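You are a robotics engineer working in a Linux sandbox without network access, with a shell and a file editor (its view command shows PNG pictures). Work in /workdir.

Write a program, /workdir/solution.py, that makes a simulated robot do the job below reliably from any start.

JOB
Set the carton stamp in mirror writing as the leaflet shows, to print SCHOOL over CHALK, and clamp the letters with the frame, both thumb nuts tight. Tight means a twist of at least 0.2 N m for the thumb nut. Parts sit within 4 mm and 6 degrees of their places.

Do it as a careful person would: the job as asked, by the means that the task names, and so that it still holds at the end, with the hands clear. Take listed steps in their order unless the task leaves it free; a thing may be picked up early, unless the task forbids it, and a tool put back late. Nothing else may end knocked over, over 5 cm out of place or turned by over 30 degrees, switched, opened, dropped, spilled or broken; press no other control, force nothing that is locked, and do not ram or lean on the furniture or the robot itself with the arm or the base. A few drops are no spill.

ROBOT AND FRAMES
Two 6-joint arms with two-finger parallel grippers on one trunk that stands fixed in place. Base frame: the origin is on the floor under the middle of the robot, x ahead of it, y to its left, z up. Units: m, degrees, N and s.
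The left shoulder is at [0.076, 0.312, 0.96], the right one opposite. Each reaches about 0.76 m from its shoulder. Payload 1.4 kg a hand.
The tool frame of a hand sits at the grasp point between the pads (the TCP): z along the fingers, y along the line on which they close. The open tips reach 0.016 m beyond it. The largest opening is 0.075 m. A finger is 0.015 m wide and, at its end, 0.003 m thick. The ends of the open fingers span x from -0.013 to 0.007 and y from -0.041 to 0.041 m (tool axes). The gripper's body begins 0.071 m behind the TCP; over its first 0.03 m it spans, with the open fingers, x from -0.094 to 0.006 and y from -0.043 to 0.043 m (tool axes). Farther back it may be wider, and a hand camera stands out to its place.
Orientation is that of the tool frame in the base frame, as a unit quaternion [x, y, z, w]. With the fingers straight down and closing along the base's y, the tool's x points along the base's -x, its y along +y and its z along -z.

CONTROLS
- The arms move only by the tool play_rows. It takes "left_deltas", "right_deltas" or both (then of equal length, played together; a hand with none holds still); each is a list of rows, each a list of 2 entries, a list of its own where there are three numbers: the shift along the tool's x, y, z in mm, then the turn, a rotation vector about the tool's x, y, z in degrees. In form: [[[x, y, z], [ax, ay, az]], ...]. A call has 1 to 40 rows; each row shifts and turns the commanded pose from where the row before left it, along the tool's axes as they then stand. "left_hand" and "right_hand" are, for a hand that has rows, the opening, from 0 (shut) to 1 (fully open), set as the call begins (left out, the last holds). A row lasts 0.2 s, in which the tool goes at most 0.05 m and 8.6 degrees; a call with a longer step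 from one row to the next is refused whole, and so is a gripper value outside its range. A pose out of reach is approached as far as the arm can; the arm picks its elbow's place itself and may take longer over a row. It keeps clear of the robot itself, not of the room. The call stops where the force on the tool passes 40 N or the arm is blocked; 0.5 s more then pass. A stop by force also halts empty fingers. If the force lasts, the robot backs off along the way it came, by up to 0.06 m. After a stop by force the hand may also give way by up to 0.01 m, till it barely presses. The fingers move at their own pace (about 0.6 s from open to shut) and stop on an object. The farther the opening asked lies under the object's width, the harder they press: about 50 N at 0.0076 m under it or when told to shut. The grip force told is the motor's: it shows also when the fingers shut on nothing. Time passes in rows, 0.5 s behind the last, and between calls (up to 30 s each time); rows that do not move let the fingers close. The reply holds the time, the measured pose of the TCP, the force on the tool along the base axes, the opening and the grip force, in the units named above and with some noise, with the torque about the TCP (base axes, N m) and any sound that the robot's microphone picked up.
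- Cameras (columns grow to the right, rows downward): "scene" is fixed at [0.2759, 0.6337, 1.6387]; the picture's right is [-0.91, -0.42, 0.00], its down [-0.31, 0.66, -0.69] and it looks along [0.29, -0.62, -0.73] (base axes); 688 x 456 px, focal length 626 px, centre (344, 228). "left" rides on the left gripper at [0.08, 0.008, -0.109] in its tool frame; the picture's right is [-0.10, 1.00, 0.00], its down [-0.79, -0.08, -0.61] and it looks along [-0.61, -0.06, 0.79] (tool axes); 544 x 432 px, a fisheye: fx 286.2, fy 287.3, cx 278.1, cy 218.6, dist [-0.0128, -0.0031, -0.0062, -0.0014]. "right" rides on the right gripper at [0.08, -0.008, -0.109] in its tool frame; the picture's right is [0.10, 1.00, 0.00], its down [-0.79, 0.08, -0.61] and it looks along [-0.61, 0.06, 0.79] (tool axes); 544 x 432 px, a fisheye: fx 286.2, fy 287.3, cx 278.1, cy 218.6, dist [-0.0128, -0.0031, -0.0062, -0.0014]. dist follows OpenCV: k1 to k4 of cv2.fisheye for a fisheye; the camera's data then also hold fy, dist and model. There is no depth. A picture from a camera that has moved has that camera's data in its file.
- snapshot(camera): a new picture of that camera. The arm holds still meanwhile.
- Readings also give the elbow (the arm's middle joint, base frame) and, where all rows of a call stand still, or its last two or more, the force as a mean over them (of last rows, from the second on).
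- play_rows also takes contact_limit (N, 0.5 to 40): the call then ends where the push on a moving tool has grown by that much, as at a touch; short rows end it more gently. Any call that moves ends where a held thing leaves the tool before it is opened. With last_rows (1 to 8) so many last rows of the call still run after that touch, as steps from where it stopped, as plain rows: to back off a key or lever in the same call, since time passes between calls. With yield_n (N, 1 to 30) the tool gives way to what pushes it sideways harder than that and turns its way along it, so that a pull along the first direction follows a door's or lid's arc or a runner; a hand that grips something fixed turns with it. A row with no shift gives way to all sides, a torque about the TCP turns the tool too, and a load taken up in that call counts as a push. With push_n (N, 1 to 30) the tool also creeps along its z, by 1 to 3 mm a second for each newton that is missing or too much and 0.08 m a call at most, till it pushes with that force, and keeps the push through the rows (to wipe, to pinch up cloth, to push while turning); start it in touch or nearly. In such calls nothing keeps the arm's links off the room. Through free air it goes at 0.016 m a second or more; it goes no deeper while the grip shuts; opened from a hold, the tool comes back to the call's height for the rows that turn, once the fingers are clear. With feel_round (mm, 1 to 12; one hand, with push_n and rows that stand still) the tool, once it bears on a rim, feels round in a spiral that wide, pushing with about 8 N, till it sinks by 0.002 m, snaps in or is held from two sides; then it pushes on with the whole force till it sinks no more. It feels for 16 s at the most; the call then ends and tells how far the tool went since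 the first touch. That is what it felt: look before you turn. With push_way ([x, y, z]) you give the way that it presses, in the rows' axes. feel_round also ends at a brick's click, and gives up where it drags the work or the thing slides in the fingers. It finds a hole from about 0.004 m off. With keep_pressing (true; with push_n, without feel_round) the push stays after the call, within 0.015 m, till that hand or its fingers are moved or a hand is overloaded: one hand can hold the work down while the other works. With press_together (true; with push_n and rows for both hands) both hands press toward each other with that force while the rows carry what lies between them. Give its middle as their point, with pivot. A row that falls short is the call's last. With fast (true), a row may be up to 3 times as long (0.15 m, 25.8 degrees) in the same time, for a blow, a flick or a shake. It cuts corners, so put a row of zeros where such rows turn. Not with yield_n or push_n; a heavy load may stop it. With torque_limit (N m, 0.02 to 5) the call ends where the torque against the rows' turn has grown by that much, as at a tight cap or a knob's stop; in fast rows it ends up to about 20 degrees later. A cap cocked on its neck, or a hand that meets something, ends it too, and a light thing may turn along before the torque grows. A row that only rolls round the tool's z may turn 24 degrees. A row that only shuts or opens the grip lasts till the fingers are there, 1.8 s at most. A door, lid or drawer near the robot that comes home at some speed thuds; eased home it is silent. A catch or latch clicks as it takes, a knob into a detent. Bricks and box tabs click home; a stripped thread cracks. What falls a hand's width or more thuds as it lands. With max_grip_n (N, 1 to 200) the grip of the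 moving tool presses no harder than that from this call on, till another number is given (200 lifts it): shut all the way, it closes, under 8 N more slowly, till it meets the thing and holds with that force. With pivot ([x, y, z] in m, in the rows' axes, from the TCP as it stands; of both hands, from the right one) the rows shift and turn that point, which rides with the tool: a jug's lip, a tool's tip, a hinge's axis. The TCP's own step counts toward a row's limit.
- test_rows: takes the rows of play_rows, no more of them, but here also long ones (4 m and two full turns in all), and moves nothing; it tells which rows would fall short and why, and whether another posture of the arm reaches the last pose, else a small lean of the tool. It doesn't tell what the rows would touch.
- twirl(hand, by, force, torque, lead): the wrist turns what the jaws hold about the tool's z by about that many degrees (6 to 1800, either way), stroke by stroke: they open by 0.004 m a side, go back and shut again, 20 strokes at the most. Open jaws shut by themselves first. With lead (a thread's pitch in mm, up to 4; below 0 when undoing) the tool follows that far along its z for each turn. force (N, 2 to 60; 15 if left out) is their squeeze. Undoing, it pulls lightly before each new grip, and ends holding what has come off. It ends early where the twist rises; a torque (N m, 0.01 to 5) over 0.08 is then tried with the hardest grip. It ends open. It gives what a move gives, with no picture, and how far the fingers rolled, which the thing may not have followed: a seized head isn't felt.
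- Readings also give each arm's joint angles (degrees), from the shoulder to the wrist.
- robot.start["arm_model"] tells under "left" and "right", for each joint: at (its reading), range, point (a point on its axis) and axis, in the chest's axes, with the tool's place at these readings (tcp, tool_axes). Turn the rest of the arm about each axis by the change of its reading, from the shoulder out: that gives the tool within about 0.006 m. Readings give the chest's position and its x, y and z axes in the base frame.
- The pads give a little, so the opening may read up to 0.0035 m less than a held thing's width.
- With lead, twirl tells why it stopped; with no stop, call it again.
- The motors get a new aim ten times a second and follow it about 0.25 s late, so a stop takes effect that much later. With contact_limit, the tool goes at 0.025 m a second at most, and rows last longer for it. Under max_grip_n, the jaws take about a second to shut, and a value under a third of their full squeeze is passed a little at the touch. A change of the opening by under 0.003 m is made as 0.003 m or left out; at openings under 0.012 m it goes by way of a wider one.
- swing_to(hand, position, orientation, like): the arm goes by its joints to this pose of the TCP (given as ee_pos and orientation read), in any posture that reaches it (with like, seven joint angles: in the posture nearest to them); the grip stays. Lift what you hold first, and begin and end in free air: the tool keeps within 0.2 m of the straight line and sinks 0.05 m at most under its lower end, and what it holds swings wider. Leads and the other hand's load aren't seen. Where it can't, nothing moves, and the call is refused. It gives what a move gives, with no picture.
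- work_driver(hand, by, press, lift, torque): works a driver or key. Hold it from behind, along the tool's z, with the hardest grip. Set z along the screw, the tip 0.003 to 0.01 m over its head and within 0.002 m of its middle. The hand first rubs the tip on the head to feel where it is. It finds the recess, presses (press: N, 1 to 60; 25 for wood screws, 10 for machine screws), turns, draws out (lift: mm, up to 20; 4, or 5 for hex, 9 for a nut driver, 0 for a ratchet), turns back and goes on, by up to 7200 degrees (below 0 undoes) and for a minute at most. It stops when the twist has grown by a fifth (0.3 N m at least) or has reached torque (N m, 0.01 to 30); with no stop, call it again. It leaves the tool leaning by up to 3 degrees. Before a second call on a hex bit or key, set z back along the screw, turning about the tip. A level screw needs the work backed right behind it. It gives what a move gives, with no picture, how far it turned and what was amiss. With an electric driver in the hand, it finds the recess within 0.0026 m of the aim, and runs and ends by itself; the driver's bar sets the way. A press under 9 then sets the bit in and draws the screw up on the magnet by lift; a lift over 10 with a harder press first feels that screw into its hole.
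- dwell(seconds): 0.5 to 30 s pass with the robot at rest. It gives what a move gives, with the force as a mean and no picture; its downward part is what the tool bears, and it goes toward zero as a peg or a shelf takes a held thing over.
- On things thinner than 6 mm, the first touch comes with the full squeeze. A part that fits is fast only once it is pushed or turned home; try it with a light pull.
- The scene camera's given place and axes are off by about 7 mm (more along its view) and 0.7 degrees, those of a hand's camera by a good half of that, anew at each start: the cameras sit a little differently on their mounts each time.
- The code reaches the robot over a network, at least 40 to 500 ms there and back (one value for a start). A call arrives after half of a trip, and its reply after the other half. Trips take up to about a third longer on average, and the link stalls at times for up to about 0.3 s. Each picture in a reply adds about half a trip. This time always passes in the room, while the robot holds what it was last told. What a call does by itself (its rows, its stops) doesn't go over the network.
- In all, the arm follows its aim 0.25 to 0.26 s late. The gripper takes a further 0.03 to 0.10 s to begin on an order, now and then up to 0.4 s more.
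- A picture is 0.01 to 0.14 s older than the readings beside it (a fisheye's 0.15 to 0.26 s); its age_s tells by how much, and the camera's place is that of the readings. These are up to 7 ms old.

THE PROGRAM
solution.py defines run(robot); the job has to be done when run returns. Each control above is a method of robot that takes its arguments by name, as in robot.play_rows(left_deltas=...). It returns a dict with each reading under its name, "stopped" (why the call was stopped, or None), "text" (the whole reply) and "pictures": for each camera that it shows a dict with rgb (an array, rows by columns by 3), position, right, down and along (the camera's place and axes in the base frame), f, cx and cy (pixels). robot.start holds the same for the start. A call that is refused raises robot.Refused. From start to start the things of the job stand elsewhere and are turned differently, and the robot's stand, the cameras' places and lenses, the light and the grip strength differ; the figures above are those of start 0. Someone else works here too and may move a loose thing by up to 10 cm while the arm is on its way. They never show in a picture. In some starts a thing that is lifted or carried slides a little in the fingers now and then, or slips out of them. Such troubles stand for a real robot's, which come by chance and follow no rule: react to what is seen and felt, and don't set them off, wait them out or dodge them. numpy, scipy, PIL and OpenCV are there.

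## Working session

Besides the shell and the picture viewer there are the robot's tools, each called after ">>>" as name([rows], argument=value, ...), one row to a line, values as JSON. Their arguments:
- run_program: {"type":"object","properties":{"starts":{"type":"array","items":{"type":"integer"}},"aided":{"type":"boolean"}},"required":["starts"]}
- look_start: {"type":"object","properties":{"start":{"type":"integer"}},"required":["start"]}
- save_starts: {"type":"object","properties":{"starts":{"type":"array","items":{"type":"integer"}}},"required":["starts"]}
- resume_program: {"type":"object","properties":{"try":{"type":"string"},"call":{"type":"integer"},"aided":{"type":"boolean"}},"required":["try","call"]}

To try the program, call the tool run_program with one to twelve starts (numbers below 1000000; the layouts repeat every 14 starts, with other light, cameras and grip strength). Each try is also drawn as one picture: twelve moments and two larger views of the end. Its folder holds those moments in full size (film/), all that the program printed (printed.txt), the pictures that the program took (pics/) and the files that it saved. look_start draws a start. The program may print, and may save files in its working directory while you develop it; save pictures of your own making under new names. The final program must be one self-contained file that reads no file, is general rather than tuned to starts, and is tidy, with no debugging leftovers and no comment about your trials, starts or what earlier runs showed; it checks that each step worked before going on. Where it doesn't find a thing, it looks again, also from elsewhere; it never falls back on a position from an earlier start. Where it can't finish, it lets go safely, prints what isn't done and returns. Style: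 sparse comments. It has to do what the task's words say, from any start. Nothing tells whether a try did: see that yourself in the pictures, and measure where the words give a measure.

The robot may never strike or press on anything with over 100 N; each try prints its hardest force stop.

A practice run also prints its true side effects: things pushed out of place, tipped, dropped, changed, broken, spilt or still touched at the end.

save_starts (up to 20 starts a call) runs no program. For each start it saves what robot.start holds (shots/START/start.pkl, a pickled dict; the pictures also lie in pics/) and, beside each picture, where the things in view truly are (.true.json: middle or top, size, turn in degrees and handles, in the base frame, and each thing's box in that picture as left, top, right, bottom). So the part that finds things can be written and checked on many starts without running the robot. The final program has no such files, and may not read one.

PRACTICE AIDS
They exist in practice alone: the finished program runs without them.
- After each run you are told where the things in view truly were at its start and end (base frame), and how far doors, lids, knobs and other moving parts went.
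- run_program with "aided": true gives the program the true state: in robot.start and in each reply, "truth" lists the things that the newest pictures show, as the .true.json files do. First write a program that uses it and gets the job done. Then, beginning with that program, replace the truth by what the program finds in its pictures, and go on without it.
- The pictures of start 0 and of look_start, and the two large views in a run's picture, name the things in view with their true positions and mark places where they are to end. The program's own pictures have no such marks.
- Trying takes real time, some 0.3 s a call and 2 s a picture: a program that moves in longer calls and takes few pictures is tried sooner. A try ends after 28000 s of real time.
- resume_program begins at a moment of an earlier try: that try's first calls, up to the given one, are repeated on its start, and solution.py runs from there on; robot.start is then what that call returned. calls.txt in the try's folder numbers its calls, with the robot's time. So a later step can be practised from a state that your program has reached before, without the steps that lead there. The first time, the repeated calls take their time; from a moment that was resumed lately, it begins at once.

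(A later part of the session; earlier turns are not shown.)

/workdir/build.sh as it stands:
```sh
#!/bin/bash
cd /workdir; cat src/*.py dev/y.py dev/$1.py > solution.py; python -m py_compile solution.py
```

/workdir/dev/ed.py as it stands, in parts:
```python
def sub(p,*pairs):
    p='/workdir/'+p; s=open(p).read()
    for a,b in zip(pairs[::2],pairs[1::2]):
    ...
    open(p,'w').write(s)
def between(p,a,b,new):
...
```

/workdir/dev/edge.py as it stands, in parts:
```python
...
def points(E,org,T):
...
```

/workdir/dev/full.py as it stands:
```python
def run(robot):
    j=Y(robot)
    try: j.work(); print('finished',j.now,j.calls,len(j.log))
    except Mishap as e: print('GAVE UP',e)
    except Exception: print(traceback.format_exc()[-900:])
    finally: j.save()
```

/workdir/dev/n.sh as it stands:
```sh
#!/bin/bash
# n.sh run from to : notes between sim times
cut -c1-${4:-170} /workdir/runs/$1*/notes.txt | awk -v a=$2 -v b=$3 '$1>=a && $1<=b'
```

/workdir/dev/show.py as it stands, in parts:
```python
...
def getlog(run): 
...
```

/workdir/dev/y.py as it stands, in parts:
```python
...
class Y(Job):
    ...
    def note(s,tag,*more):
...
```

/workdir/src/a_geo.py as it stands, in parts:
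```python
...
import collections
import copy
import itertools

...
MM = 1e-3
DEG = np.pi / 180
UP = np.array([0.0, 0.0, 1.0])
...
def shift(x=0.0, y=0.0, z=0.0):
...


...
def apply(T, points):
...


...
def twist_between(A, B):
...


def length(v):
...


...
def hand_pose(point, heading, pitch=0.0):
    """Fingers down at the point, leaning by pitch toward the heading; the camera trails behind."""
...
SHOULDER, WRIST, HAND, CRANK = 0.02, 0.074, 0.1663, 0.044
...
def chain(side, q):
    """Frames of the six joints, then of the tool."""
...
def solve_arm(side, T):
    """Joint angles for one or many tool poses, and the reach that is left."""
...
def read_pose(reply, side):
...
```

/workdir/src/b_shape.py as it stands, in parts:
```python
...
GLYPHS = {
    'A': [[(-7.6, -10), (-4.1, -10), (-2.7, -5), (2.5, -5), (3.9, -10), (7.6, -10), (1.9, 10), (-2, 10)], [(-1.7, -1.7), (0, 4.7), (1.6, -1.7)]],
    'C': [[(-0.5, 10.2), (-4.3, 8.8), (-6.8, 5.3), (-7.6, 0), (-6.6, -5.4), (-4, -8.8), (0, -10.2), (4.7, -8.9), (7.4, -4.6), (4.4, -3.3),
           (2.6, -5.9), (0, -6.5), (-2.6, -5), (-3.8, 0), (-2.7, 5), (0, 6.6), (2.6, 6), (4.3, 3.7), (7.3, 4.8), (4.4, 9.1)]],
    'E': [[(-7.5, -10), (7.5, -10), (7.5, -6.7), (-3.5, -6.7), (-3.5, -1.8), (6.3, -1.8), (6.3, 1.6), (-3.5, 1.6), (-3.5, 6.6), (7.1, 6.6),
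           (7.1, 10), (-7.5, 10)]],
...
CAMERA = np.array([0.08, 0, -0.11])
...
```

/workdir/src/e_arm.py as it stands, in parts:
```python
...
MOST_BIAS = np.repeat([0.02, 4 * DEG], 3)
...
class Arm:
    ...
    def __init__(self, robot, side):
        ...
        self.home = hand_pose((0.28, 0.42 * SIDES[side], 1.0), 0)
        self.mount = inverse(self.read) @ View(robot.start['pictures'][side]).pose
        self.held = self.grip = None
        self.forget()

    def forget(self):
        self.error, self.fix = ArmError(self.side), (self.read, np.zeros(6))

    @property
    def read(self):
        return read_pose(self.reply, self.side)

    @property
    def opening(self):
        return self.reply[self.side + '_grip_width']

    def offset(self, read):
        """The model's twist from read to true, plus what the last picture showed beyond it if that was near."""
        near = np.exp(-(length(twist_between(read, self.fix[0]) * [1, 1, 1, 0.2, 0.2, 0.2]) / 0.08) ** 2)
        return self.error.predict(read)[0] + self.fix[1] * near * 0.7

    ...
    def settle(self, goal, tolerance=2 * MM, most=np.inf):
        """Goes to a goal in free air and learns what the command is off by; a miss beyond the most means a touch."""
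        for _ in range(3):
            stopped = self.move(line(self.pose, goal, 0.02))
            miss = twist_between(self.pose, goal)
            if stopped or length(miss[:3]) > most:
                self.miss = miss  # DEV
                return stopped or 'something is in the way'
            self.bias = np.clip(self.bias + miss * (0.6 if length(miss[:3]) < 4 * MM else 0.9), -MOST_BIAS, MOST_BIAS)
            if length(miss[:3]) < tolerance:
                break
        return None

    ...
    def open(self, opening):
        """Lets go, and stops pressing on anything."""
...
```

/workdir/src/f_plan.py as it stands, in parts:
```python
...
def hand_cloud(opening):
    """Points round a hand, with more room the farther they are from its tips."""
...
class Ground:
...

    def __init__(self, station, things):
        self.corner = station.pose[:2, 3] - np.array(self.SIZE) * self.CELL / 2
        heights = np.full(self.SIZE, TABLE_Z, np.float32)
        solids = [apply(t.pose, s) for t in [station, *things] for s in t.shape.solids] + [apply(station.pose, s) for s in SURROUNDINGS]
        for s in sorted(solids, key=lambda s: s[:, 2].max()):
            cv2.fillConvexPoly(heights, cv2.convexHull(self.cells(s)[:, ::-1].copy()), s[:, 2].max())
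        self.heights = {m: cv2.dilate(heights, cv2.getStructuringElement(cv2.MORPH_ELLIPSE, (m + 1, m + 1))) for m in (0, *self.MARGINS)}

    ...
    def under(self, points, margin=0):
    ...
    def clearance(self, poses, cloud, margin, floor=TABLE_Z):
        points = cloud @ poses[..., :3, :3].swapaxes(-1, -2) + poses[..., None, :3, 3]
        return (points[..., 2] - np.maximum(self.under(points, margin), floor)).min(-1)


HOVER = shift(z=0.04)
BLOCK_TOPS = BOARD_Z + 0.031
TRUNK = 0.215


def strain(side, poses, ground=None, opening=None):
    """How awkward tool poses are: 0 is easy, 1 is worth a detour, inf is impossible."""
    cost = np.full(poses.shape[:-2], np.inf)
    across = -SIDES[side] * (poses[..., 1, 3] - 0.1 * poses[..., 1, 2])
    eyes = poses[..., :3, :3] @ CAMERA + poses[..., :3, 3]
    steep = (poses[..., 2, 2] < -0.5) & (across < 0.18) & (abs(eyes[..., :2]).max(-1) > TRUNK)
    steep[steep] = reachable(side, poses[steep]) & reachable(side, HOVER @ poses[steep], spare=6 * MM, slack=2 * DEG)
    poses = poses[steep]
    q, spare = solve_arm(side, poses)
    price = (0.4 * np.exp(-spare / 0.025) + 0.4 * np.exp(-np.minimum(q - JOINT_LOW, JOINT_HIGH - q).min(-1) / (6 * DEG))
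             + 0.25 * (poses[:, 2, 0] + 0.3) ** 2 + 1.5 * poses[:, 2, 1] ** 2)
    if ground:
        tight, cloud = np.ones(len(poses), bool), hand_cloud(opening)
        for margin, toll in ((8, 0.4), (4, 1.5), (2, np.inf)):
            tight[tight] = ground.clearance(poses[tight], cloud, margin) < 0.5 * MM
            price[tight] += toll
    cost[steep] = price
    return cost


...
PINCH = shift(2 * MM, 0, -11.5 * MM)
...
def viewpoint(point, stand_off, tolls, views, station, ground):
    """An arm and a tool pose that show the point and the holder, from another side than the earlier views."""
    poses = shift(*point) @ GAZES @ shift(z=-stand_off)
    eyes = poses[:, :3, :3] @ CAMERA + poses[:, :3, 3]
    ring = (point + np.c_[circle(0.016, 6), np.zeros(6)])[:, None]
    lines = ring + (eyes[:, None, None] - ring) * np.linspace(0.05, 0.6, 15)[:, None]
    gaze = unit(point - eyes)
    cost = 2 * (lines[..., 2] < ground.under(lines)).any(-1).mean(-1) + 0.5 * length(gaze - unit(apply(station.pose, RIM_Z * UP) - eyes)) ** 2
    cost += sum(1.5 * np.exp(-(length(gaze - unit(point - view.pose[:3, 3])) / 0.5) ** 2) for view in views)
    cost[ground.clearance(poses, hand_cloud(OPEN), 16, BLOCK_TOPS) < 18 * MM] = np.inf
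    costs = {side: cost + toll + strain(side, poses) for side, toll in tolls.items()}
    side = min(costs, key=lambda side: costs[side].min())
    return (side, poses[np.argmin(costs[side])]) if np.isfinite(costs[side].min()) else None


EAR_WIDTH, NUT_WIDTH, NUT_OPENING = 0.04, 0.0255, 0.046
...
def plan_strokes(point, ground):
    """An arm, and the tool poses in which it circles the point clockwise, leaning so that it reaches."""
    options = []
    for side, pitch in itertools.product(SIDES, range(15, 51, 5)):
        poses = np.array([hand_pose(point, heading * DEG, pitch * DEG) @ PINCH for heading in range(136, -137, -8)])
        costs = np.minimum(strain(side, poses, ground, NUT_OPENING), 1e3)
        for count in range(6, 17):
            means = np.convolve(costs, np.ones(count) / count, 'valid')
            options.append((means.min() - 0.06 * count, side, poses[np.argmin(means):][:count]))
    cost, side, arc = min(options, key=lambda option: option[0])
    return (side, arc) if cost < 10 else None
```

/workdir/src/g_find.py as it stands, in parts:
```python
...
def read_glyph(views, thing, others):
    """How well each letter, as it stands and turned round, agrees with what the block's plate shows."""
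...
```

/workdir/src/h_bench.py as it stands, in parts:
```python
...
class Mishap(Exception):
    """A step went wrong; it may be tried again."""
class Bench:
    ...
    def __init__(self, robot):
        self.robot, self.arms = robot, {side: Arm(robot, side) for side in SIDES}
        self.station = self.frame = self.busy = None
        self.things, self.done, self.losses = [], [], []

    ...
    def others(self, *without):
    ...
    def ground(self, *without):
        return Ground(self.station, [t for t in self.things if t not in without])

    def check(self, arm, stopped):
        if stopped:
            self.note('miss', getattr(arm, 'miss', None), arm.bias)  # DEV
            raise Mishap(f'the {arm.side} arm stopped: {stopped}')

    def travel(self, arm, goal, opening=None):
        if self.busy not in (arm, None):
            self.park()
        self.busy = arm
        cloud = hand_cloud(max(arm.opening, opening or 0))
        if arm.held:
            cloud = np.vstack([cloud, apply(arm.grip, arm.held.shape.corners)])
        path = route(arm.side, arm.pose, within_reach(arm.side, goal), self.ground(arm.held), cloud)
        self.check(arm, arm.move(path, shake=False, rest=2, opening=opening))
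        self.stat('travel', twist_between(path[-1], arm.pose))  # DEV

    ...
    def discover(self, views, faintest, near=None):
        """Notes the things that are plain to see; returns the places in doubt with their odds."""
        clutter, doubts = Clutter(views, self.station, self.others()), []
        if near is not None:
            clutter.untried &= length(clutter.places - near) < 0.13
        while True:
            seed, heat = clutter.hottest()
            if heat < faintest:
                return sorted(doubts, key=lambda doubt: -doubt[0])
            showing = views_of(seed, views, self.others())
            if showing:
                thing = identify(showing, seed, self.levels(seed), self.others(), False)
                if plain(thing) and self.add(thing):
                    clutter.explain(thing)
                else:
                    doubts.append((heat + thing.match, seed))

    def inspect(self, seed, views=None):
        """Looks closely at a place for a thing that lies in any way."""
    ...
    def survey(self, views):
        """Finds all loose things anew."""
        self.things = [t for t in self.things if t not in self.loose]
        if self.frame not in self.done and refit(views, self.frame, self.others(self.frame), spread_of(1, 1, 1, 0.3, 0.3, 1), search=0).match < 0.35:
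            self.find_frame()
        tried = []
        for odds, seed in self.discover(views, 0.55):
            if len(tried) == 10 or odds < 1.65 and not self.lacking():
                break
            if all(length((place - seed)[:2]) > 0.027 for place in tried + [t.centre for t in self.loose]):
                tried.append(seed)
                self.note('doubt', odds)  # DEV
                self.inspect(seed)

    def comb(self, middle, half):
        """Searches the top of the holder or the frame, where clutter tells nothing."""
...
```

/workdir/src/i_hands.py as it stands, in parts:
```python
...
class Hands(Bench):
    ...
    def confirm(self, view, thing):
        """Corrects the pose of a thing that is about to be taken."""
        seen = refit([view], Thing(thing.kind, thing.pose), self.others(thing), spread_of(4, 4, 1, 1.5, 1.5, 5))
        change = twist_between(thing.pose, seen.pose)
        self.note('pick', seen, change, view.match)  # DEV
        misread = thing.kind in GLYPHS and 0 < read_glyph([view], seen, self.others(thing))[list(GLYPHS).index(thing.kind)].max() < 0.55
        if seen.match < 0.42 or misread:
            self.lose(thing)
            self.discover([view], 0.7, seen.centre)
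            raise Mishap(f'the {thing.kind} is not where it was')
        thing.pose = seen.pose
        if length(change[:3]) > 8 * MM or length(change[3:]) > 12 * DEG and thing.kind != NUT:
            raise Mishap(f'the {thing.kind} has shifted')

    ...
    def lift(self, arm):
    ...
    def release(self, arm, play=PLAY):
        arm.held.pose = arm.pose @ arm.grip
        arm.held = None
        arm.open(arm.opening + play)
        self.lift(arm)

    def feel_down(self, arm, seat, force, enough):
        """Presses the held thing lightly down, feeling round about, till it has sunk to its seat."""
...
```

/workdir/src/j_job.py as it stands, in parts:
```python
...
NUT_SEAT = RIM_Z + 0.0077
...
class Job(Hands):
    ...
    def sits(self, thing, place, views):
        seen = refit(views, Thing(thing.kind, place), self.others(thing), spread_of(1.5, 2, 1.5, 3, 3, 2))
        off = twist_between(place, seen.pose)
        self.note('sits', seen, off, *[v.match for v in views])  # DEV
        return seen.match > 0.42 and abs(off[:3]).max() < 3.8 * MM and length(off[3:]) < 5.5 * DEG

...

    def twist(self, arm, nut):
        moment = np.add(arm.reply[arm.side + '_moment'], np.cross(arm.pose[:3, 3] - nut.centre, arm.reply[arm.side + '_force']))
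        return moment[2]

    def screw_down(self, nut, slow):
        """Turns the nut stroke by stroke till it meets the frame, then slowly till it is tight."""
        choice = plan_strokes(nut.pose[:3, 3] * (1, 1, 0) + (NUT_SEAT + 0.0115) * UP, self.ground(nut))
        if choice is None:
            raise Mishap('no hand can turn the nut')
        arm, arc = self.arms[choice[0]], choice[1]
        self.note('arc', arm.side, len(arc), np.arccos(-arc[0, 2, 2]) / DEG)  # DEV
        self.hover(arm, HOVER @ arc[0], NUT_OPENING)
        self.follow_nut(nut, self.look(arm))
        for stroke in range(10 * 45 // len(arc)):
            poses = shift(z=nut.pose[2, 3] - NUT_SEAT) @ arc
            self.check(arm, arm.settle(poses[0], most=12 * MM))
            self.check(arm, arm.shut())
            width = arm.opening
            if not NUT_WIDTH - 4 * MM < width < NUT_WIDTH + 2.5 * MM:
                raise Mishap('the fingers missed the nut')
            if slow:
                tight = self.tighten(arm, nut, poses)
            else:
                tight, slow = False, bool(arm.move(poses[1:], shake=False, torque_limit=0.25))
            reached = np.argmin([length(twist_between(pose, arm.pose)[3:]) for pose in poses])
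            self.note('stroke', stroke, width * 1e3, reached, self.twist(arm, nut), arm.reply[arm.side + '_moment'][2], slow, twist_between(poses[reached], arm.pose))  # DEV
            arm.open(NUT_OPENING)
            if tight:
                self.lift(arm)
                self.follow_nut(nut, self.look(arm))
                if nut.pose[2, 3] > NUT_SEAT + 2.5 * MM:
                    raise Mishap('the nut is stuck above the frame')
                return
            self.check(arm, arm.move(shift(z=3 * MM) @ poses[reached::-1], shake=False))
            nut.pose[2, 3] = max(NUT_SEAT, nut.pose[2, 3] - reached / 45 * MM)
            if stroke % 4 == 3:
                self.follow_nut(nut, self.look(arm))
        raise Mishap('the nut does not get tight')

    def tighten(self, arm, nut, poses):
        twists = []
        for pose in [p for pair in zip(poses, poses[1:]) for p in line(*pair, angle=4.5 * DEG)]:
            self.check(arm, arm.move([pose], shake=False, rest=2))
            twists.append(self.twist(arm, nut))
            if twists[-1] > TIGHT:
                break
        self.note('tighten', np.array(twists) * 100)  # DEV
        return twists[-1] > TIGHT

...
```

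View /workdir/runs/027_start1/film.png

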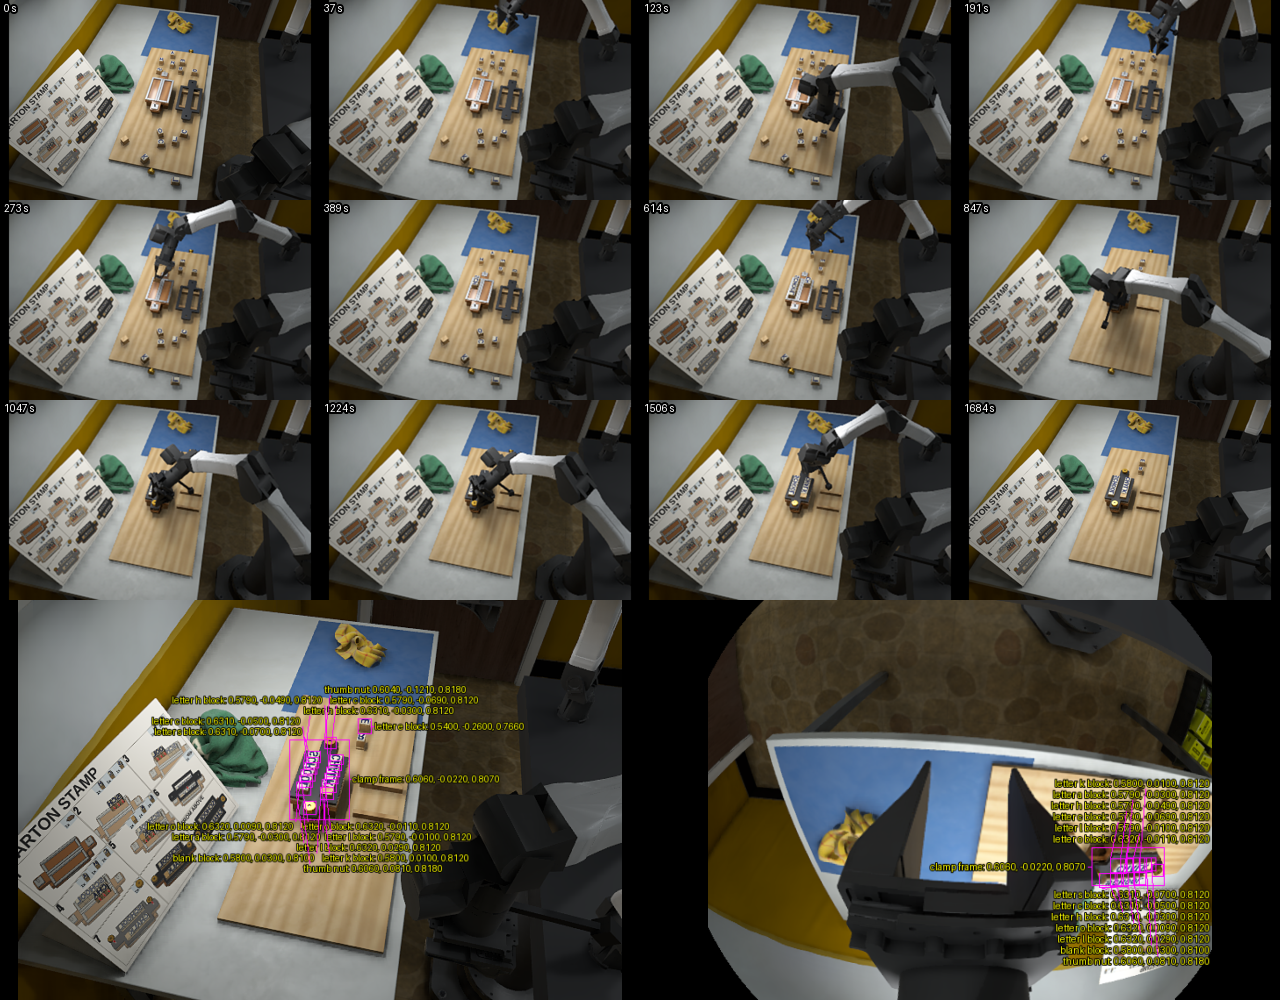

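```bash
cd /workdir && grep -v -E " (shut|found|STEP set|pick) " runs/027_start1/notes.txt | awk '$1>700' | grep -v -E "stroke ([1-9]|1[0-5]) " | cut -c1-150 | head -120
```

```text
706 c291 #76 held K m0.56 e20 (-23,35,857) y1 t16 [1.9 0.0 0.4 -0.2 12.3 -0.3] 0.75
716 c296 #76 home [-1.0 -2.1 -0.2 -0.3 0.4 -0.4]
719 c299 #77 sits K m0.62 e28 (-27,29,812) y0 t0 [-0.5 -1.5 0.0 -0.1 -0.4 -0.1] 0.66
719 c299 #77 STEP set_block blank -0.03 5
719 c299 #77 plan blank m0.77 e80 (85,265,764) y-126 t0 left False 1.37
742 c309 #79 held blank m0.72 e15 (-85,314,802) y40 t1 [-2.5 -0.1 -2.2 -0.4 -0.5 -0.0] 0.60
749 c313 #80 plan blank m0.70 e20 (-83,315,764) y40 t0 left True 0.18
765 c321 #82 held blank m0.72 e16 (-24,57,855) y1 t10 [0.5 -0.2 1.2 -0.4 -0.7 -0.3] 0.74
780 c327 #82 home [-0.9 -1.0 0.2 0.2 0.1 -0.1]
784 c330 #83 sits blank m0.80 e22 (-27,50,810) y0 t0 [-0.5 -0.4 0.2 -0.0 0.2 -0.1] 0.71
784 c330 #83 STEP proofread
798 c335 #85 sits S m0.53 e13 (26,-51,812) y1 t2 [0.2 -1.0 -0.0 -0.2 -1.5 0.9] 0.79
798 c335 #85 sits C m0.62 e19 (26,-31,812) y0 t1 [0.2 -1.0 0.1 0.3 -1.3 -0.2] 0.79
798 c335 #85 sits H m0.56 e16 (26,-11,812) y0 t2 [0.1 -1.2 0.3 0.4 -1.8 0.0] 0.79
798 c335 #85 sits O m0.65 e23 (26,8,811) y2 t1 [-0.0 -1.6 -0.1 0.9 -0.6 1.1] 0.79
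798 c335 #85 sits O m0.66 e25 (25,28,812) y1 t1 [-0.6 -2.2 0.3 -0.5 -1.0 0.4] 0.79
798 c335 #85 sits L m0.65 e26 (25,50,812) y0 t1 [-0.4 -0.2 0.2 -0.3 -0.8 0.0] 0.79
798 c335 #85 sits C m0.59 e20 (-27,-51,812) y1 t1 [-0.5 -0.2 0.3 0.6 -0.9 1.0] 0.79
798 c335 #85 sits H m0.53 e15 (-27,-32,812) y1 t1 [-0.3 -1.1 0.2 0.4 -0.7 1.0] 0.79
798 c335 #85 sits A m0.56 e17 (-28,-11,812) y1 t1 [-1.6 -0.7 0.8 -0.5 -0.3 0.6] 0.79
798 c335 #85 sits L m0.59 e18 (-29,10,813) y-2 t0 [-2.6 0.3 1.3 0.2 0.2 -2.2] 0.79
798 c335 #85 sits K m0.62 e26 (-26,29,812) y0 t2 [0.5 -1.5 0.7 -0.5 -1.7 -0.0] 0.79
798 c335 #85 sits blank m0.79 e24 (-27,51,811) y0 t1 [-1.0 0.4 1.0 -0.0 -0.6 -0.1] 0.79
798 c335 #85 STEP lay_frame
798 c335 #85 plan frame m0.64 e354 (-135,-0,771) y0 t0 left 7.00 2.29
823 c344 #87 held frame m0.35 e-5 (-1,6,853) y-179 t6 [0.3 0.3 -1.0 -0.3 -0.6 -0.1] 0.72
830 c348 #88 held frame m0.38 e-0 (-2,1,841) y-179 t7 [-0.2 0.6 0.1 -0.2 -0.1 -0.2] 0.77
835 c350 #88 feel [0.4 1.0 39.1 0.0 -0.1 0.0]
839 c351 #88 feel [-4.3 -0.7 26.8 -0.1 1.5 -0.1]
843 c352 #88 feel [-2.8 -2.7 24.9 -0.9 0.5 -0.3]
847 c353 #88 feel [0.9 1.6 19.5 -0.1 0.6 -0.0]
851 c354 #88 feel [1.2 1.0 8.0 0.5 0.7 0.5]
854 c357 #89 sits frame m0.52 e17 (-0,3,807) y0 t0 [0.0 2.9 1.0 -0.1 -0.2 -0.2] 0.47
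854 c357 #89 STEP fit_nut 1 False
854 c357 #89 plan nut m0.67 e50 (-47,364,753) y175 t90 left False 2.02
886 c368 #91 held nut m0.65 e19 (-119,225,792) y-160 t19 [0.7 -0.3 0.6 -0.1 3.2 0.1] 0.60
892 c372 #92 plan nut m0.67 e20 (-115,229,758) y-0 t0 left True 0.09
909 c380 #94 held nut m0.63 e14 (-3,99,851) y75 t0 [0.6 -0.1 0.5 0.4 -0.3 -0.3] 0.56
916 c384 #95 held nut m0.63 e14 (-1,101,839) y75 t0 [0.0 -0.1 0.0 0.1 0.3 -0.0] 0.52
921 c386 #95 feel [0.1 0.5 9.3 -0.1 0.2 0.1]
925 c387 #95 feel [-2.7 0.5 0.0 0.0 1.2 0.0]
928 c389 #95 arc left 15 50.00
934 c392 #96 nut nut m0.70 e22 (0,101,823) y0 t1 5.41 [0.2 -0.5 -1.0 0.7 -0.1 0.0] 0.60
947 c397 #96 stroke 0 23.20 14 0.09 0.03 False [0.2 0.7 -1.4 0.5 0.1 0.5]
992 c416 #97 nut nut m0.59 e15 (-0,101,823) y-0 t1 5.05 [0.1 0.1 0.9 0.7 -0.6 -0.0] 0.59
1047 c439 #98 nut nut m0.65 e19 (0,101,822) y-0 t1 3.86 [0.2 -0.2 0.1 0.6 -0.7 0.0] 0.57
1108 c464 #99 nut nut m0.60 e15 (-0,101,820) y-0 t1 2.61 [-0.1 -0.2 -0.0 0.5 -0.7 0.0] 0.49
1158 c485 #100 nut nut m0.68 e21 (-0,101,819) y-0 t1 1.39 [-0.0 -0.1 0.0 1.0 -0.2 -0.0] 0.52
1166 c488 #100 stroke 16 23.00 14 0.16 0.08 False [-0.1 1.8 -0.8 0.8 0.1 0.4]
1179 c493 #100 stroke 17 24.90 14 0.16 0.07 False [-0.4 3.0 -2.2 1.3 0.1 0.6]
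1191 c498 #100 stroke 18 23.00 14 0.19 0.08 False [0.8 1.5 0.2 0.8 -0.0 0.5]
1199 c501 #100 miss [25.6 -8.0 0.1 -5.0 -6.4 1.9] [-1.3 2.5 -1.0 0.3 0.0 0.1]
1199 c501 #100 MISHAP the left arm stopped: something is in the way
1201 c502 #100 arc left 15 50.00
1206 c505 #101 nut nut m0.70 e21 (-1,103,818) y-0 t0 -0.07 [-1.1 1.7 -0.5 0.2 -0.1 -0.0] 0.60
1218 c510 #101   >> stopped in row 9 (left hand): the torque grew by the amount asked; the commanded pose is now the measured one
1218 c510 #101 stroke 0 24.90 8 0.02 0.01 True [-0.7 0.8 0.4 0.0 0.2 3.6]
1247 c530 #101 tighten [21 25 26 32 40 33 31 29 24 13 0 -2 31 52]
1250 c533 #102 nut nut m0.68 e20 (0,103,818) y0 t1 0.32 [0.4 1.4 0.3 -0.4 -0.9 -0.0] 0.49
1250 c533 #102 STEP fit_nut -1 False
1250 c533 #102 plan nut m0.72 e56 (-95,-360,752) y-2 t53 right False 1.38
1279 c543 #104 held nut m0.46 e6 (-130,-211,800) y-20 t0 [-5.1 -0.1 -4.5 -0.2 -0.0 0.3] 0.64
1286 c547 #105 plan nut m0.73 e24 (-134,-209,758) y-0 t0 right True 0.07
1304 c555 #107 held nut m0.69 e18 (-2,-101,850) y105 t0 [0.2 -0.3 1.4 -0.2 -0.4 0.1] 0.53
1306 c557 #108 held nut m0.68 e17 (-0,-100,840) y106 t0 [-0.7 0.3 0.9 -0.2 -0.2 0.2] 0.49
1309 c558 #108 feel [-0.1 -0.1 9.5 0.0 0.1 0.1]
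1313 c559 #108 feel [-3.7 -0.4 4.0 -0.1 1.2 0.0]
1317 c560 #108 feel [-0.2 0.9 -1.7 0.2 0.4 -0.1]
1320 c562 #108 arc right 16 50.00
1328 c566 #109 nut nut m0.73 e23 (-2,-101,825) y0 t1 7.06 [-1.7 -0.1 0.7 0.5 0.2 -0.0] 0.63
1341 c571 #109 stroke 0 24.90 15 0.08 0.05 False [1.9 -1.2 -4.7 1.1 0.4 0.5]
1397 c594 #110 nut nut m0.65 e18 (-1,-101,823) y-0 t0 5.49 [-1.2 -0.2 -0.2 0.3 0.1 -0.0] 0.67
1465 c622 #111 nut nut m0.62 e17 (-1,-102,822) y0 t1 4.11 [-0.6 -0.3 -0.0 0.5 0.2 -0.0] 0.61
1524 c646 #112 nut nut m0.65 e19 (-1,-102,820) y0 t0 2.77 [-0.6 -0.5 -0.0 0.4 0.0 -0.0] 0.61
1585 c671 #113 nut nut m0.66 e19 (-1,-101,819) y-0 t1 1.38 [-0.7 -0.1 -0.1 0.5 0.0 -0.0] 0.60
1596 c675 #113 stroke 16 24.40 15 0.09 0.07 False [2.0 -1.6 -2.7 0.8 0.3 0.4]
1609 c680 #113 stroke 17 24.60 15 -0.01 0.04 False [1.4 -0.6 -1.1 0.8 0.4 0.5]
1622 c685 #113   >> stopped in row 7 (right hand): the torque grew by the amount asked; the commanded pose is now the measured one
1622 c685 #113 stroke 18 23.00 6 -0.09 -0.08 True [-0.3 -1.4 -2.0 0.2 0.4 0.3]
1646 c701 #113 tighten [13 27 23 29 27 35 41 40 44 54]
1646 c701 #113 stroke 19 23.00 5 0.54 0.51 True [1.7 0.5 3.2 -0.1 -1.0 3.0]
1649 c704 #114 nut nut m0.70 e22 (-1,-100,818) y-0 t1 0.47 [-1.1 1.0 -0.1 0.2 -0.9 -0.0] 0.67
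1649 c704 #114 STEP fit_nut 1 True
1649 c704 #114 arc left 15 50.00
1660 c708 #115 nut nut m0.72 e23 (-1,103,818) y-0 t0 0.03 [-1.2 1.4 -0.3 0.2 -0.1 0.0] 0.66
1675 c717 #115 tighten [13 31 38 41 46]
1675 c717 #115 stroke 0 23.50 2 0.46 0.43 True [-0.4 1.7 -2.0 -0.2 -0.8 -0.9]
1678 c720 #116 nut nut m0.69 e21 (-1,103,818) y-0 t1 0.11 [-0.5 1.6 0.1 0.5 -0.7 -0.0] 0.48
1684 c721 #116 stat travel [-8.6 -6.1 -6.6 -1.3 -2.5 -1.0] [-1.8 -2.6 -2.9 -0.5 -1.0 -0.6] [1.6 -0.1 3.9 0.0 -0.4 -0.0] [4.6 2.7 8.8 0.4 0.5 0.6] [21.
```

```bash
cd /workdir && cat > dev/q.py <<'E'
from show import *
log=getlog('027_start12')
for i in (108,109,110):
    l=log[i]; side=l['cam']; T=read_pose(l['read'],side); q=solve_arm(side,T)[0]; F=chain(side,q)
    print(i,'tcp',T[:3,3]*1e3,'cam',apply(T,CAMERA)*1e3,'truecam',apply(l['true'],CAMERA)*1e3,'wrist',F[4][:3,3]*1e3,q/DEG)
E
cd dev && OMP_NUM_THREADS=1 python q.py | cut -c1-260; cd ..; dev/n.sh 027_start12 40 420 150 | grep -v -E " (shut|found [A-Z]) "; grep "stat " runs/027_start*/notes.txt
```

```text
108 tcp [ 281.8 -451.8  806.7] cam [ 157.11 -465.61  859.26] truecam [ 157.48 -461.86  859.2 ] wrist [ 235.46 -500.67  964.99] [-48.84  12.45 136.82  20.69  56.95 -39.85]
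109 tcp [327.7  41.4 808. ] cam [299.96  46.06 941.07] truecam [308.85  42.8  936.91] wrist [174.95  44.19 887.07] [  71.53   40.44  117.02    4.99  135.24 -116.71]
110 tcp [325.9  35.7 807.6] cam [298.77  39.8  940.82] truecam [307.54  36.48 936.94] wrist [173.52  39.3  887.35] [  71.5    39.75  118.36    4.64  135.05 -115.95]
66 c31 #-1 mount left 0.85
66 c31 #-1 mount right 0.89
66 c31 #9 drift [-1 3] 0.62 0.68 0.59 0.62 0.69 0.74 0.69 0.71 0.67 0.62
66 c31 #19 drift [-0 0] 0.62 0.68 0.59 0.62 0.69 0.74 0.69 0.71 0.67 0.62
66 c31 #19 found nut m0.78 e68 (-46,364,748) y-0 t0
66 c31 #19 doubt 1.80
105 c37 #22 inspect nut m0.76 e68 (-218,-315,752) y-96 t91
105 c37 #22 found nut m0.76 e68 (-218,-315,752) y-96 t91
105 c37 #22 doubt 1.48
132 c44 #25 inspect S m0.71 e114 (102,54,766) y-112 t1
132 c44 #25 doubt 1.44
150 c51 #28 inspect0 blank m0.37 e-3 (-211,-346,761) y109 t136
150 c51 #28 inspect blank m0.47 e12 (-210,-325,755) y90 t144
150 c51 #28 doubt 1.38
192 c58 #31 inspect0 blank m0.38 e-1 (147,442,761) y-47 t45
192 c58 #31 inspect blank m0.40 e3 (131,438,786) y118 t42
192 c58 #31 doubt 1.37
241 c65 #34 inspect0 blank m0.35 e-5 (-246,-125,756) y96 t170
241 c65 #34 inspect blank m0.37 e-3 (-246,-125,756) y96 t171
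241 c65 #34 doubt 1.19
267 c71 #37 inspect0 blank m0.44 e9 (139,-72,767) y-26 t141
267 c71 #37 inspect blank m0.47 e12 (149,-69,762) y102 t55
267 c71 #37 doubt 1.13
313 c77 #40 inspect0 blank m0.39 e-0 (-214,-134,753) y0 t30
313 c77 #40 inspect blank m0.36 e-5 (-214,-158,754) y1 t26
313 c77 #40 doubt 1.13
348 c84 #43 inspect blank m0.68 e60 (10,367,759) y43 t26
348 c84 #43 found blank m0.68 e60 (10,367,759) y43 t26
348 c84 #43 STEP set_block S 0.03 0
369 c88 #44 pick S m0.16 e-22 (99,39,765) y-104 t1 [-2.3 -15.0 -0.5 0.0 -0.5 8.1] 0.61
369 c88 #44 MISHAP the S is not where it was
386 c93 #45 pick S m0.66 e36 (76,103,767) y-101 t1 [-0.4 1.2 1.1 0.2 -1.1 -0.9] 0.79
403 c100 #46 held S m0.52 e14 (-158,166,802) y-63 t5 [-2.2 -1.7 -3.0 5.7 -1.6 0.7] 0.62
410 c104 #47 plan S m0.75 e48 (-160,165,766) y-64 t1 right True 0.06
runs/027_start1/notes.txt:1684 c721 #116 stat travel [-8.6 -6.1 -6.6 -1.3 -2.5 -1.0] [-1.8 -2.6 -2.9 -0.5 -1.0 -0.6] [1.6 -0.1 3.9 0.0 -0.4 -0.0] [4.6 2.7 8.8 0.4 0.5 0.6] [21.3 10.3 17.1 0.7 0.9 0.9]
runs/027_start12/notes.txt:1485 c560 #113 stat travel [-4.8 -6.2 -9.8 -1.0 -1.3 -0.8] [-1.2 -2.5 -3.9 -0.7 -0.8 -0.4] [1.5 0.3 1.9 -0.1 -0.1 -0.1] [5.1 2.2 8.6 0.5 0.6 0.6] [8.7 5.3 11.7 1.1 1.4 0.9]
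```

```bash
cd /workdir && python - <<'E'
exec(open('/workdir/dev/ed.py').read())
sub('src/e_arm.py',"""            self.bias = np.clip(self.bias + miss * (0.6 if length(miss[:3]) < 4 * MM else 0.9), -MOST_BIAS, MOST_BIAS)
            if length(miss[:3]) < tolerance:
""","""            lag = twist_between(self.read, self.command) - self.bias
            self.bias = np.clip(self.bias + lag * (0.6 if length(lag[:3]) < 4 * MM else 0.9), -MOST_BIAS, MOST_BIAS)
            if length(lag[:3]) < tolerance:
""")
sub('src/f_plan.py',"""    eyes = poses[..., :3, :3] @ CAMERA + poses[..., :3, 3]
    steep = (poses[..., 2, 2] < -0.5) & (across < 0.18) & (abs(eyes[..., :2]).max(-1) > TRUNK)
""","""    steep = (poses[..., 2, 2] < -0.5) & (across < 0.18)
    for part in (CAMERA, (-CRANK, 0, -HAND)):
        steep &= abs(poses[..., :2, :3] @ part + poses[..., :2, 3]).max(-1) > TRUNK
""","""    def __init__(self, station, things):
        self.corner =""","""    def __init__(self, station, things, failures):
        self.failures = failures
        self.corner =""",
"""        return (points[..., 2] - np.maximum(self.under(points, margin), floor)).min(-1)
""","""        return (points[..., 2] - np.maximum(self.under(points, margin), floor)).min(-1)

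    def toll(self, side, poses):
        \"\"\"Extra cost for poses like those at which the arm has been stopped.\"\"\"
        gaps = [(poses - pose)[..., :3, :] * [[2, 2, 2, 25], [2, 2, 2, 25], [2, 2, 2, 0]] for arm, pose in self.failures if arm == side]
        return sum(2 * np.exp(-(gap ** 2).sum((-2, -1))) for gap in gaps)
""","""    if ground:
        tight,""","""    if ground:
        price += ground.toll(side, poses)
        tight,""",
"cost + toll + strain(side, poses) for","cost + toll + strain(side, poses) + ground.toll(side, poses) for",
'''    """An arm, and the tool poses in which it circles the point clockwise, leaning so that it reaches."""''',
'''    """An arm, and the tool poses in which it circles the point clockwise, leaning so that it reaches, its tips at that height."""''',
"""        costs = np.minimum(strain(side, poses, ground, NUT_OPENING), 1e3)
""","""        poses[:, 2, 3] += point[2] - apply(poses[0], hand_cloud(0))[:, 2].min()
        costs = np.minimum(strain(side, poses, ground, NUT_OPENING), 1e3)
""")
sub('src/h_bench.py',"self.things, self.done, self.losses = [], [], []","self.things, self.done, self.losses, self.blanks, self.failures = [], [], [], [], []",
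"self.station = self.frame = self.busy = None","self.station = self.frame = self.busy = self.aim = None",
"if t not in without])\n\n    def check","if t not in without], self.failures)\n\n    def check",
"""            raise Mishap(f'the {arm.side} arm stopped: {stopped}')
""","""            self.failures += [self.aim] if self.aim else []
            raise Mishap(f'the {arm.side} arm stopped: {stopped}')
""","        self.busy = arm\n","        self.busy, self.aim = arm, (arm.side, goal)\n",
"""                    doubts.append((heat + thing.match, seed))""","""                    doubts.append((heat + thing.match - 0.5 * sum(length(place - seed) < 0.027 for place in self.blanks), seed))""",
"""                self.inspect(seed)

""","""                if not self.inspect(seed):
                    self.blanks.append(seed)

""")
s=open('/workdir/src/h_bench.py').read().replace('self.blanks','self.empties'); open('/workdir/src/h_bench.py','w').write(s.rstrip()+'\n\n\n')
between('src/j_job.py',"    def twist(self, arm, nut):","    def screw_down","")
sub('src/j_job.py',"(NUT_SEAT + 0.0115) * UP","(NUT_SEAT + 4 * MM) * UP","shift(z=3 * MM) @ poses[reached::-1]","shift(z=8 * MM) @ poses[reached::-1]",
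"reached, self.twist(arm, nut), arm.reply[arm.side + '_moment'][2], slow","reached, arm.twist, slow","self.tighten(arm, nut, poses)","self.tighten(arm, poses)",
"def tighten(self, arm, nut, poses):","def tighten(self, arm, poses):","twists.append(self.twist(arm, nut))","twists.append(arm.twist)",
"self.note('tighten', np.array(twists) * 100)","self.note('tighten', *twists)",
"""        self.lift(arm)
        if arm.held:
""","""        with contextlib.suppress(Mishap):
            self.lift(arm)
        if arm.held:
""")
sub('src/e_arm.py',"    def offset(self, read):","""    @property
    def twist(self):
        return self.reply[self.side + '_moment'][2]

    def offset(self, read):""")
sub('src/a_geo.py',"import copy\n","import contextlib\nimport copy\n")
sub('src/j_job.py',"""        self.note('sits', seen, off, *[v.match for v in views])  # DEV
""","""        self.note('sits', seen, off, *[v.match for v in views], *(read_glyph(views, seen, self.others(thing))[list(GLYPHS).index(thing.kind)] * 10 if thing.kind in GLYPHS else []))  # DEV
""")
sub('src/i_hands.py',"self.note('pick', seen, change, view.match)","self.note('pick', seen, change, view.match, *(read_glyph([view], seen, self.others(thing))[list(GLYPHS).index(thing.kind)] * 10 if thing.kind in GLYPHS else []))")
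E
cat > dev/q.py <<'E'
from lib import *
for p in (20,35,50): print(p,apply(hand_pose((0,0,0),0,p*DEG)@PINCH,hand_cloud(0))[:,2].min()*1e3)
E
(cd dev; python q.py); sed -i "s/print('finished',j.now,j.calls,len(j.log))/print('finished',j.now,j.calls,len(j.log),round(time.time()-j.t0))/" dev/full.py; ./build.sh full
```

```text
20 -6.622757796816271
35 -7.701219253757785
50 -8.254855345422277
```

>>> run_program(starts=[4,5,7,13], aided=true)

```text
start 4: the program ran to its end; ended at 1413 s after 502 calls; force stops 0; side effects: none; picture: runs/028_start4/film.png
truly, at the start (base frame, m): letter s block middle [0.585, -0.317, 0.766], turned 97.0 degrees; letter c block middle [0.676, 0.054, 0.766], turned -28.0 degrees; letter h block middle [0.481, -0.338, 0.766], turned 87.0 degrees; letter o block middle [0.478, 0.229, 0.755], turned -59.0 degrees; letter o block middle [0.692, -0.287, 0.766], turned 15.0 degrees; letter l block middle [0.575, 0.204, 0.755], turned -174.0 degrees; letter c block middle [0.47, 0.07, 0.766], turned -90.0 degrees; letter h block middle [0.487, -0.388, 0.766], turned 103.0 degrees; letter a block middle [0.446, -0.465, 0.766], turned 98.0 degrees; letter l block middle [0.523, 0.056, 0.766], turned 2.0 degrees; letter k block middle [0.693, 0.001, 0.766], turned 49.0 degrees; blank block middle [0.54, 0.203, 0.75], turned 38.0 degrees; clamp frame middle [0.47, -0.17, 0.771], turned -90.0 degrees; thumb nut middle [0.656, 0.157, 0.758], turned -49.0 degrees; thumb nut middle [0.665, -0.455, 0.758], turned 148.0 degrees; letter e block middle [0.54, -0.41, 0.766], turned -90.0 degrees
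truly, at the end (base frame, m): letter s block middle [0.63, -0.221, 0.812], turned -90.0 degrees; letter c block middle [0.63, -0.201, 0.812], turned -90.0 degrees; letter h block middle [0.63, -0.182, 0.812], turned -90.0 degrees; letter o block middle [0.63, -0.142, 0.812], turned -90.0 degrees; letter o block middle [0.63, -0.162, 0.812], turned 90.0 degrees; letter l block middle [0.578, -0.161, 0.812], turned -90.0 degrees; letter c block middle [0.578, -0.221, 0.812], turned -90.0 degrees; letter h block middle [0.578, -0.201, 0.812], turned -90.0 degrees; letter a block middle [0.578, -0.181, 0.812], turned -90.0 degrees; letter l block middle [0.63, -0.12, 0.812], turned -90.0 degrees; letter k block middle [0.578, -0.141, 0.812], turned -90.0 degrees; blank block middle [0.578, -0.121, 0.81], turned 90.0 degrees; clamp frame middle [0.604, -0.171, 0.807], turned -90.0 degrees; thumb nut middle [0.656, 0.157, 0.758], turned -49.0 degrees; thumb nut middle [0.665, -0.455, 0.758], turned 148.0 degrees; carton stamp mount middle [0.604, -0.171, 0.787], turned -90.0 degrees
524 c139 #64 MISHAP the S has slid in the fingers
1366 c490 #135 MISHAP the frame does not sit on the holder
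1383 c497 #138 MISHAP no hand can take the frame
1406 c498 #138 MISHAP no hand can take the frame
1408 c499 #138 MISHAP no hand can take the frame
1409 c500 #138 MISHAP no hand can take the frame
1411 c501 #138 MISHAP no hand can take the frame
1413 c502 #138 MISHAP no hand can take the frame
GAVE UP no hand can take the frame

start 5: the program ran to its end; ended at 879 s after 335 calls; force stops 0; side effects: none; picture: runs/028_start5/film.png
truly, at the start (base frame, m): letter s block middle [0.49, -0.166, 0.766], turned -111.0 degrees; letter c block middle [0.588, 0.259, 0.766], turned 97.0 degrees; letter h block middle [0.596, -0.053, 0.766], turned 115.0 degrees; letter o block middle [0.471, 0.173, 0.766], turned 60.0 degrees; letter o block middle [0.506, -0.278, 0.766], turned 155.0 degrees; letter l block middle [0.446, 0.281, 0.766], turned 71.0 degrees; letter c block middle [0.534, 0.269, 0.766], turned -177.0 degrees; letter h block middle [0.377, -0.267, 0.766], turned -38.0 degrees; letter a block middle [0.422, -0.398, 0.755], turned 25.0 degrees; letter l block middle [0.368, 0.364, 0.75], turned 69.0 degrees; letter k block middle [0.543, 0.366, 0.75], turned -130.0 degrees; blank block middle [0.351, 0.237, 0.764], turned 64.0 degrees; clamp frame middle [0.37, -0.02, 0.771], turned -90.0 degrees; thumb nut middle [0.537, 0.173, 0.758], turned 120.0 degrees; thumb nut middle [0.576, -0.333, 0.758], turned 156.0 degrees; letter e block middle [0.44, -0.26, 0.766], turned -90.0 degrees
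truly, at the end (base frame, m): letter s block middle [0.53, -0.071, 0.812], turned -90.0 degrees; letter c block middle [0.53, -0.051, 0.812], turned -90.0 degrees; letter h block middle [0.479, -0.051, 0.812], turned -90.0 degrees; letter o block middle [0.53, -0.012, 0.812], turned -90.0 degrees; letter o block middle [0.531, 0.008, 0.812], turned -90.0 degrees; letter l block middle [0.53, 0.03, 0.812], turned -90.0 degrees; letter c block middle [0.478, -0.071, 0.812], turned -90.0 degrees; letter h block middle [0.53, -0.031, 0.812], turned 90.0 degrees; letter a block middle [0.478, -0.031, 0.812], turned -90.0 degrees; letter l block middle [0.478, -0.011, 0.812], turned -90.0 degrees; letter k block middle [0.543, 0.366, 0.75], turned -130.0 degrees; blank block middle [0.351, 0.237, 0.764], turned 64.0 degrees; clamp frame middle [0.37, -0.02, 0.771], turned -90.0 degrees; thumb nut middle [0.537, 0.173, 0.758], turned 120.0 degrees; thumb nut middle [0.576, -0.333, 0.758], turned 156.0 degrees; carton stamp leaflet middle [0.823, 0.263, 0.873], turned -94.0 degrees
305 c111 #44 MISHAP the H is not where it was
577 c226 #66 MISHAP the A is not where it was
734 c293 #81 MISHAP there is no K that a hand can take
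750 c300 #84 MISHAP there is no K that a hand can take
775 c307 #87 MISHAP there is no K that a hand can take
799 c314 #90 MISHAP there is no K that a hand can take
824 c321 #93 MISHAP there is no K that a hand can take
854 c328 #96 MISHAP there is no K that a hand can take
879 c335 #99 MISHAP there is no K that a hand can take
GAVE UP there is no K that a hand can take

start 7: the program ran to its end; ended at 2678 s after 939 calls; force stops 0; side effects: none; picture: runs/028_start7/film.png
truly, at the start (base frame, m): letter s block middle [0.708, -0.237, 0.766], turned 99.0 degrees; letter c block middle [0.673, 0.152, 0.766], turned 118.0 degrees; letter h block middle [0.707, -0.29, 0.766], turned 36.0 degrees; letter o block middle [0.65, 0.097, 0.766], turned 39.0 degrees; letter o block middle [0.499, -0.318, 0.766], turned 69.0 degrees; letter l block middle [0.493, 0.063, 0.766], turned -159.0 degrees; letter c block middle [0.476, 0.228, 0.766], turned -8.0 degrees; letter h block middle [0.48, -0.371, 0.766], turned 178.0 degrees; letter a block middle [0.432, -0.494, 0.755], turned -180.0 degrees; letter l block middle [0.547, 0.125, 0.766], turned 124.0 degrees; letter k block middle [0.589, 0.263, 0.754], turned 162.0 degrees; blank block middle [0.497, 0.126, 0.764], turned -177.0 degrees; clamp frame middle [0.47, -0.12, 0.771], turned -90.0 degrees; thumb nut middle [0.539, 0.071, 0.758], turned -160.0 degrees; thumb nut middle [0.489, -0.444, 0.758], turned 10.0 degrees; letter e block middle [0.54, -0.36, 0.766], turned -90.0 degrees
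truly, at the end (base frame, m): letter s block middle [0.63, -0.171, 0.812], turned -91.0 degrees; letter c block middle [0.63, -0.151, 0.812], turned -91.0 degrees; letter h block middle [0.579, -0.151, 0.812], turned 89.0 degrees; letter o block middle [0.631, -0.092, 0.812], turned 89.0 degrees; letter o block middle [0.631, -0.112, 0.812], turned 89.0 degrees; letter l block middle [0.632, -0.072, 0.812], turned -91.0 degrees; letter c block middle [0.579, -0.171, 0.812], turned -91.0 degrees; letter h block middle [0.631, -0.132, 0.812], turned -91.0 degrees; letter a block middle [0.579, -0.131, 0.812], turned -91.0 degrees; letter l block middle [0.58, -0.111, 0.812], turned -91.0 degrees; letter k block middle [0.58, -0.092, 0.812], turned -91.0 degrees; blank block middle [0.58, -0.072, 0.81], turned 89.0 degrees; clamp frame middle [0.605, -0.121, 0.807], turned -90.0 degrees; thumb nut middle [0.606, -0.019, 0.818], turned 133.0 degrees; thumb nut middle [0.604, -0.221, 0.818], turned -14.0 degrees; letter e block middle [0.54, -0.36, 0.766], turned -90.0 degrees
finished 2677.6 939 209 5601

start 13: the program ran to its end; ended at 1630 s after 672 calls; force stops 0; side effects: none; picture: runs/028_start13/film.png
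truly, at the start (base frame, m): letter s block middle [0.56, -0.35, 0.766], turned -90.0 degrees; letter c block middle [0.537, 0.141, 0.766], turned 151.0 degrees; letter h block middle [0.544, -0.427, 0.766], turned 157.0 degrees; letter o block middle [0.51, 0.042, 0.766], turned -132.0 degrees; letter o block middle [0.43, -0.319, 0.766], turned -136.0 degrees; letter l block middle [0.444, 0.23, 0.755], turned 90.0 degrees; letter c block middle [0.533, 0.095, 0.766], turned -96.0 degrees; letter h block middle [0.626, -0.367, 0.766], turned -166.0 degrees; letter a block middle [0.586, -0.499, 0.766], turned -89.0 degrees; letter l block middle [0.634, 0.062, 0.766], turned 158.0 degrees; letter k block middle [0.631, 0.002, 0.766], turned -42.0 degrees; blank block middle [0.505, 0.199, 0.758], turned -168.0 degrees; clamp frame middle [0.42, -0.17, 0.771], turned -90.0 degrees; thumb nut middle [0.404, 0.17, 0.758], turned 133.0 degrees; thumb nut middle [0.515, -0.559, 0.747], turned 156.0 degrees; letter e block middle [0.49, -0.41, 0.766], turned -90.0 degrees
truly, at the end (base frame, m): letter s block middle [0.58, -0.221, 0.812], turned -90.0 degrees; letter c block middle [0.529, -0.22, 0.812], turned -90.0 degrees; letter h block middle [0.529, -0.2, 0.812], turned -90.0 degrees; letter o block middle [0.581, -0.161, 0.812], turned -91.0 degrees; letter o block middle [0.581, -0.141, 0.812], turned 90.0 degrees; letter l block middle [0.529, -0.161, 0.812], turned -90.0 degrees; letter c block middle [0.58, -0.201, 0.812], turned -91.0 degrees; letter h block middle [0.581, -0.181, 0.812], turned -91.0 degrees; letter a block middle [0.529, -0.18, 0.812], turned -90.0 degrees; letter l block middle [0.582, -0.122, 0.812], turned -90.0 degrees;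 letter k block middle [0.53, -0.141, 0.812], turned -90.0 degrees; blank block middle [0.53, -0.12, 0.81], turned -90.0 degrees; clamp frame middle [0.555, -0.17, 0.807], turned -90.0 degrees; thumb nut middle [0.556, -0.069, 0.818], turned 44.0 degrees; thumb nut middle [0.554, -0.271, 0.818], turned 103.0 degrees; letter e block middle [0.49, -0.41, 0.766], turned -90.0 degrees
170 c57 #29 MISHAP the C is not where it was
698 c284 #75 MISHAP the left arm stopped: something is in the way
finished 1629.6 672 117 1985
```

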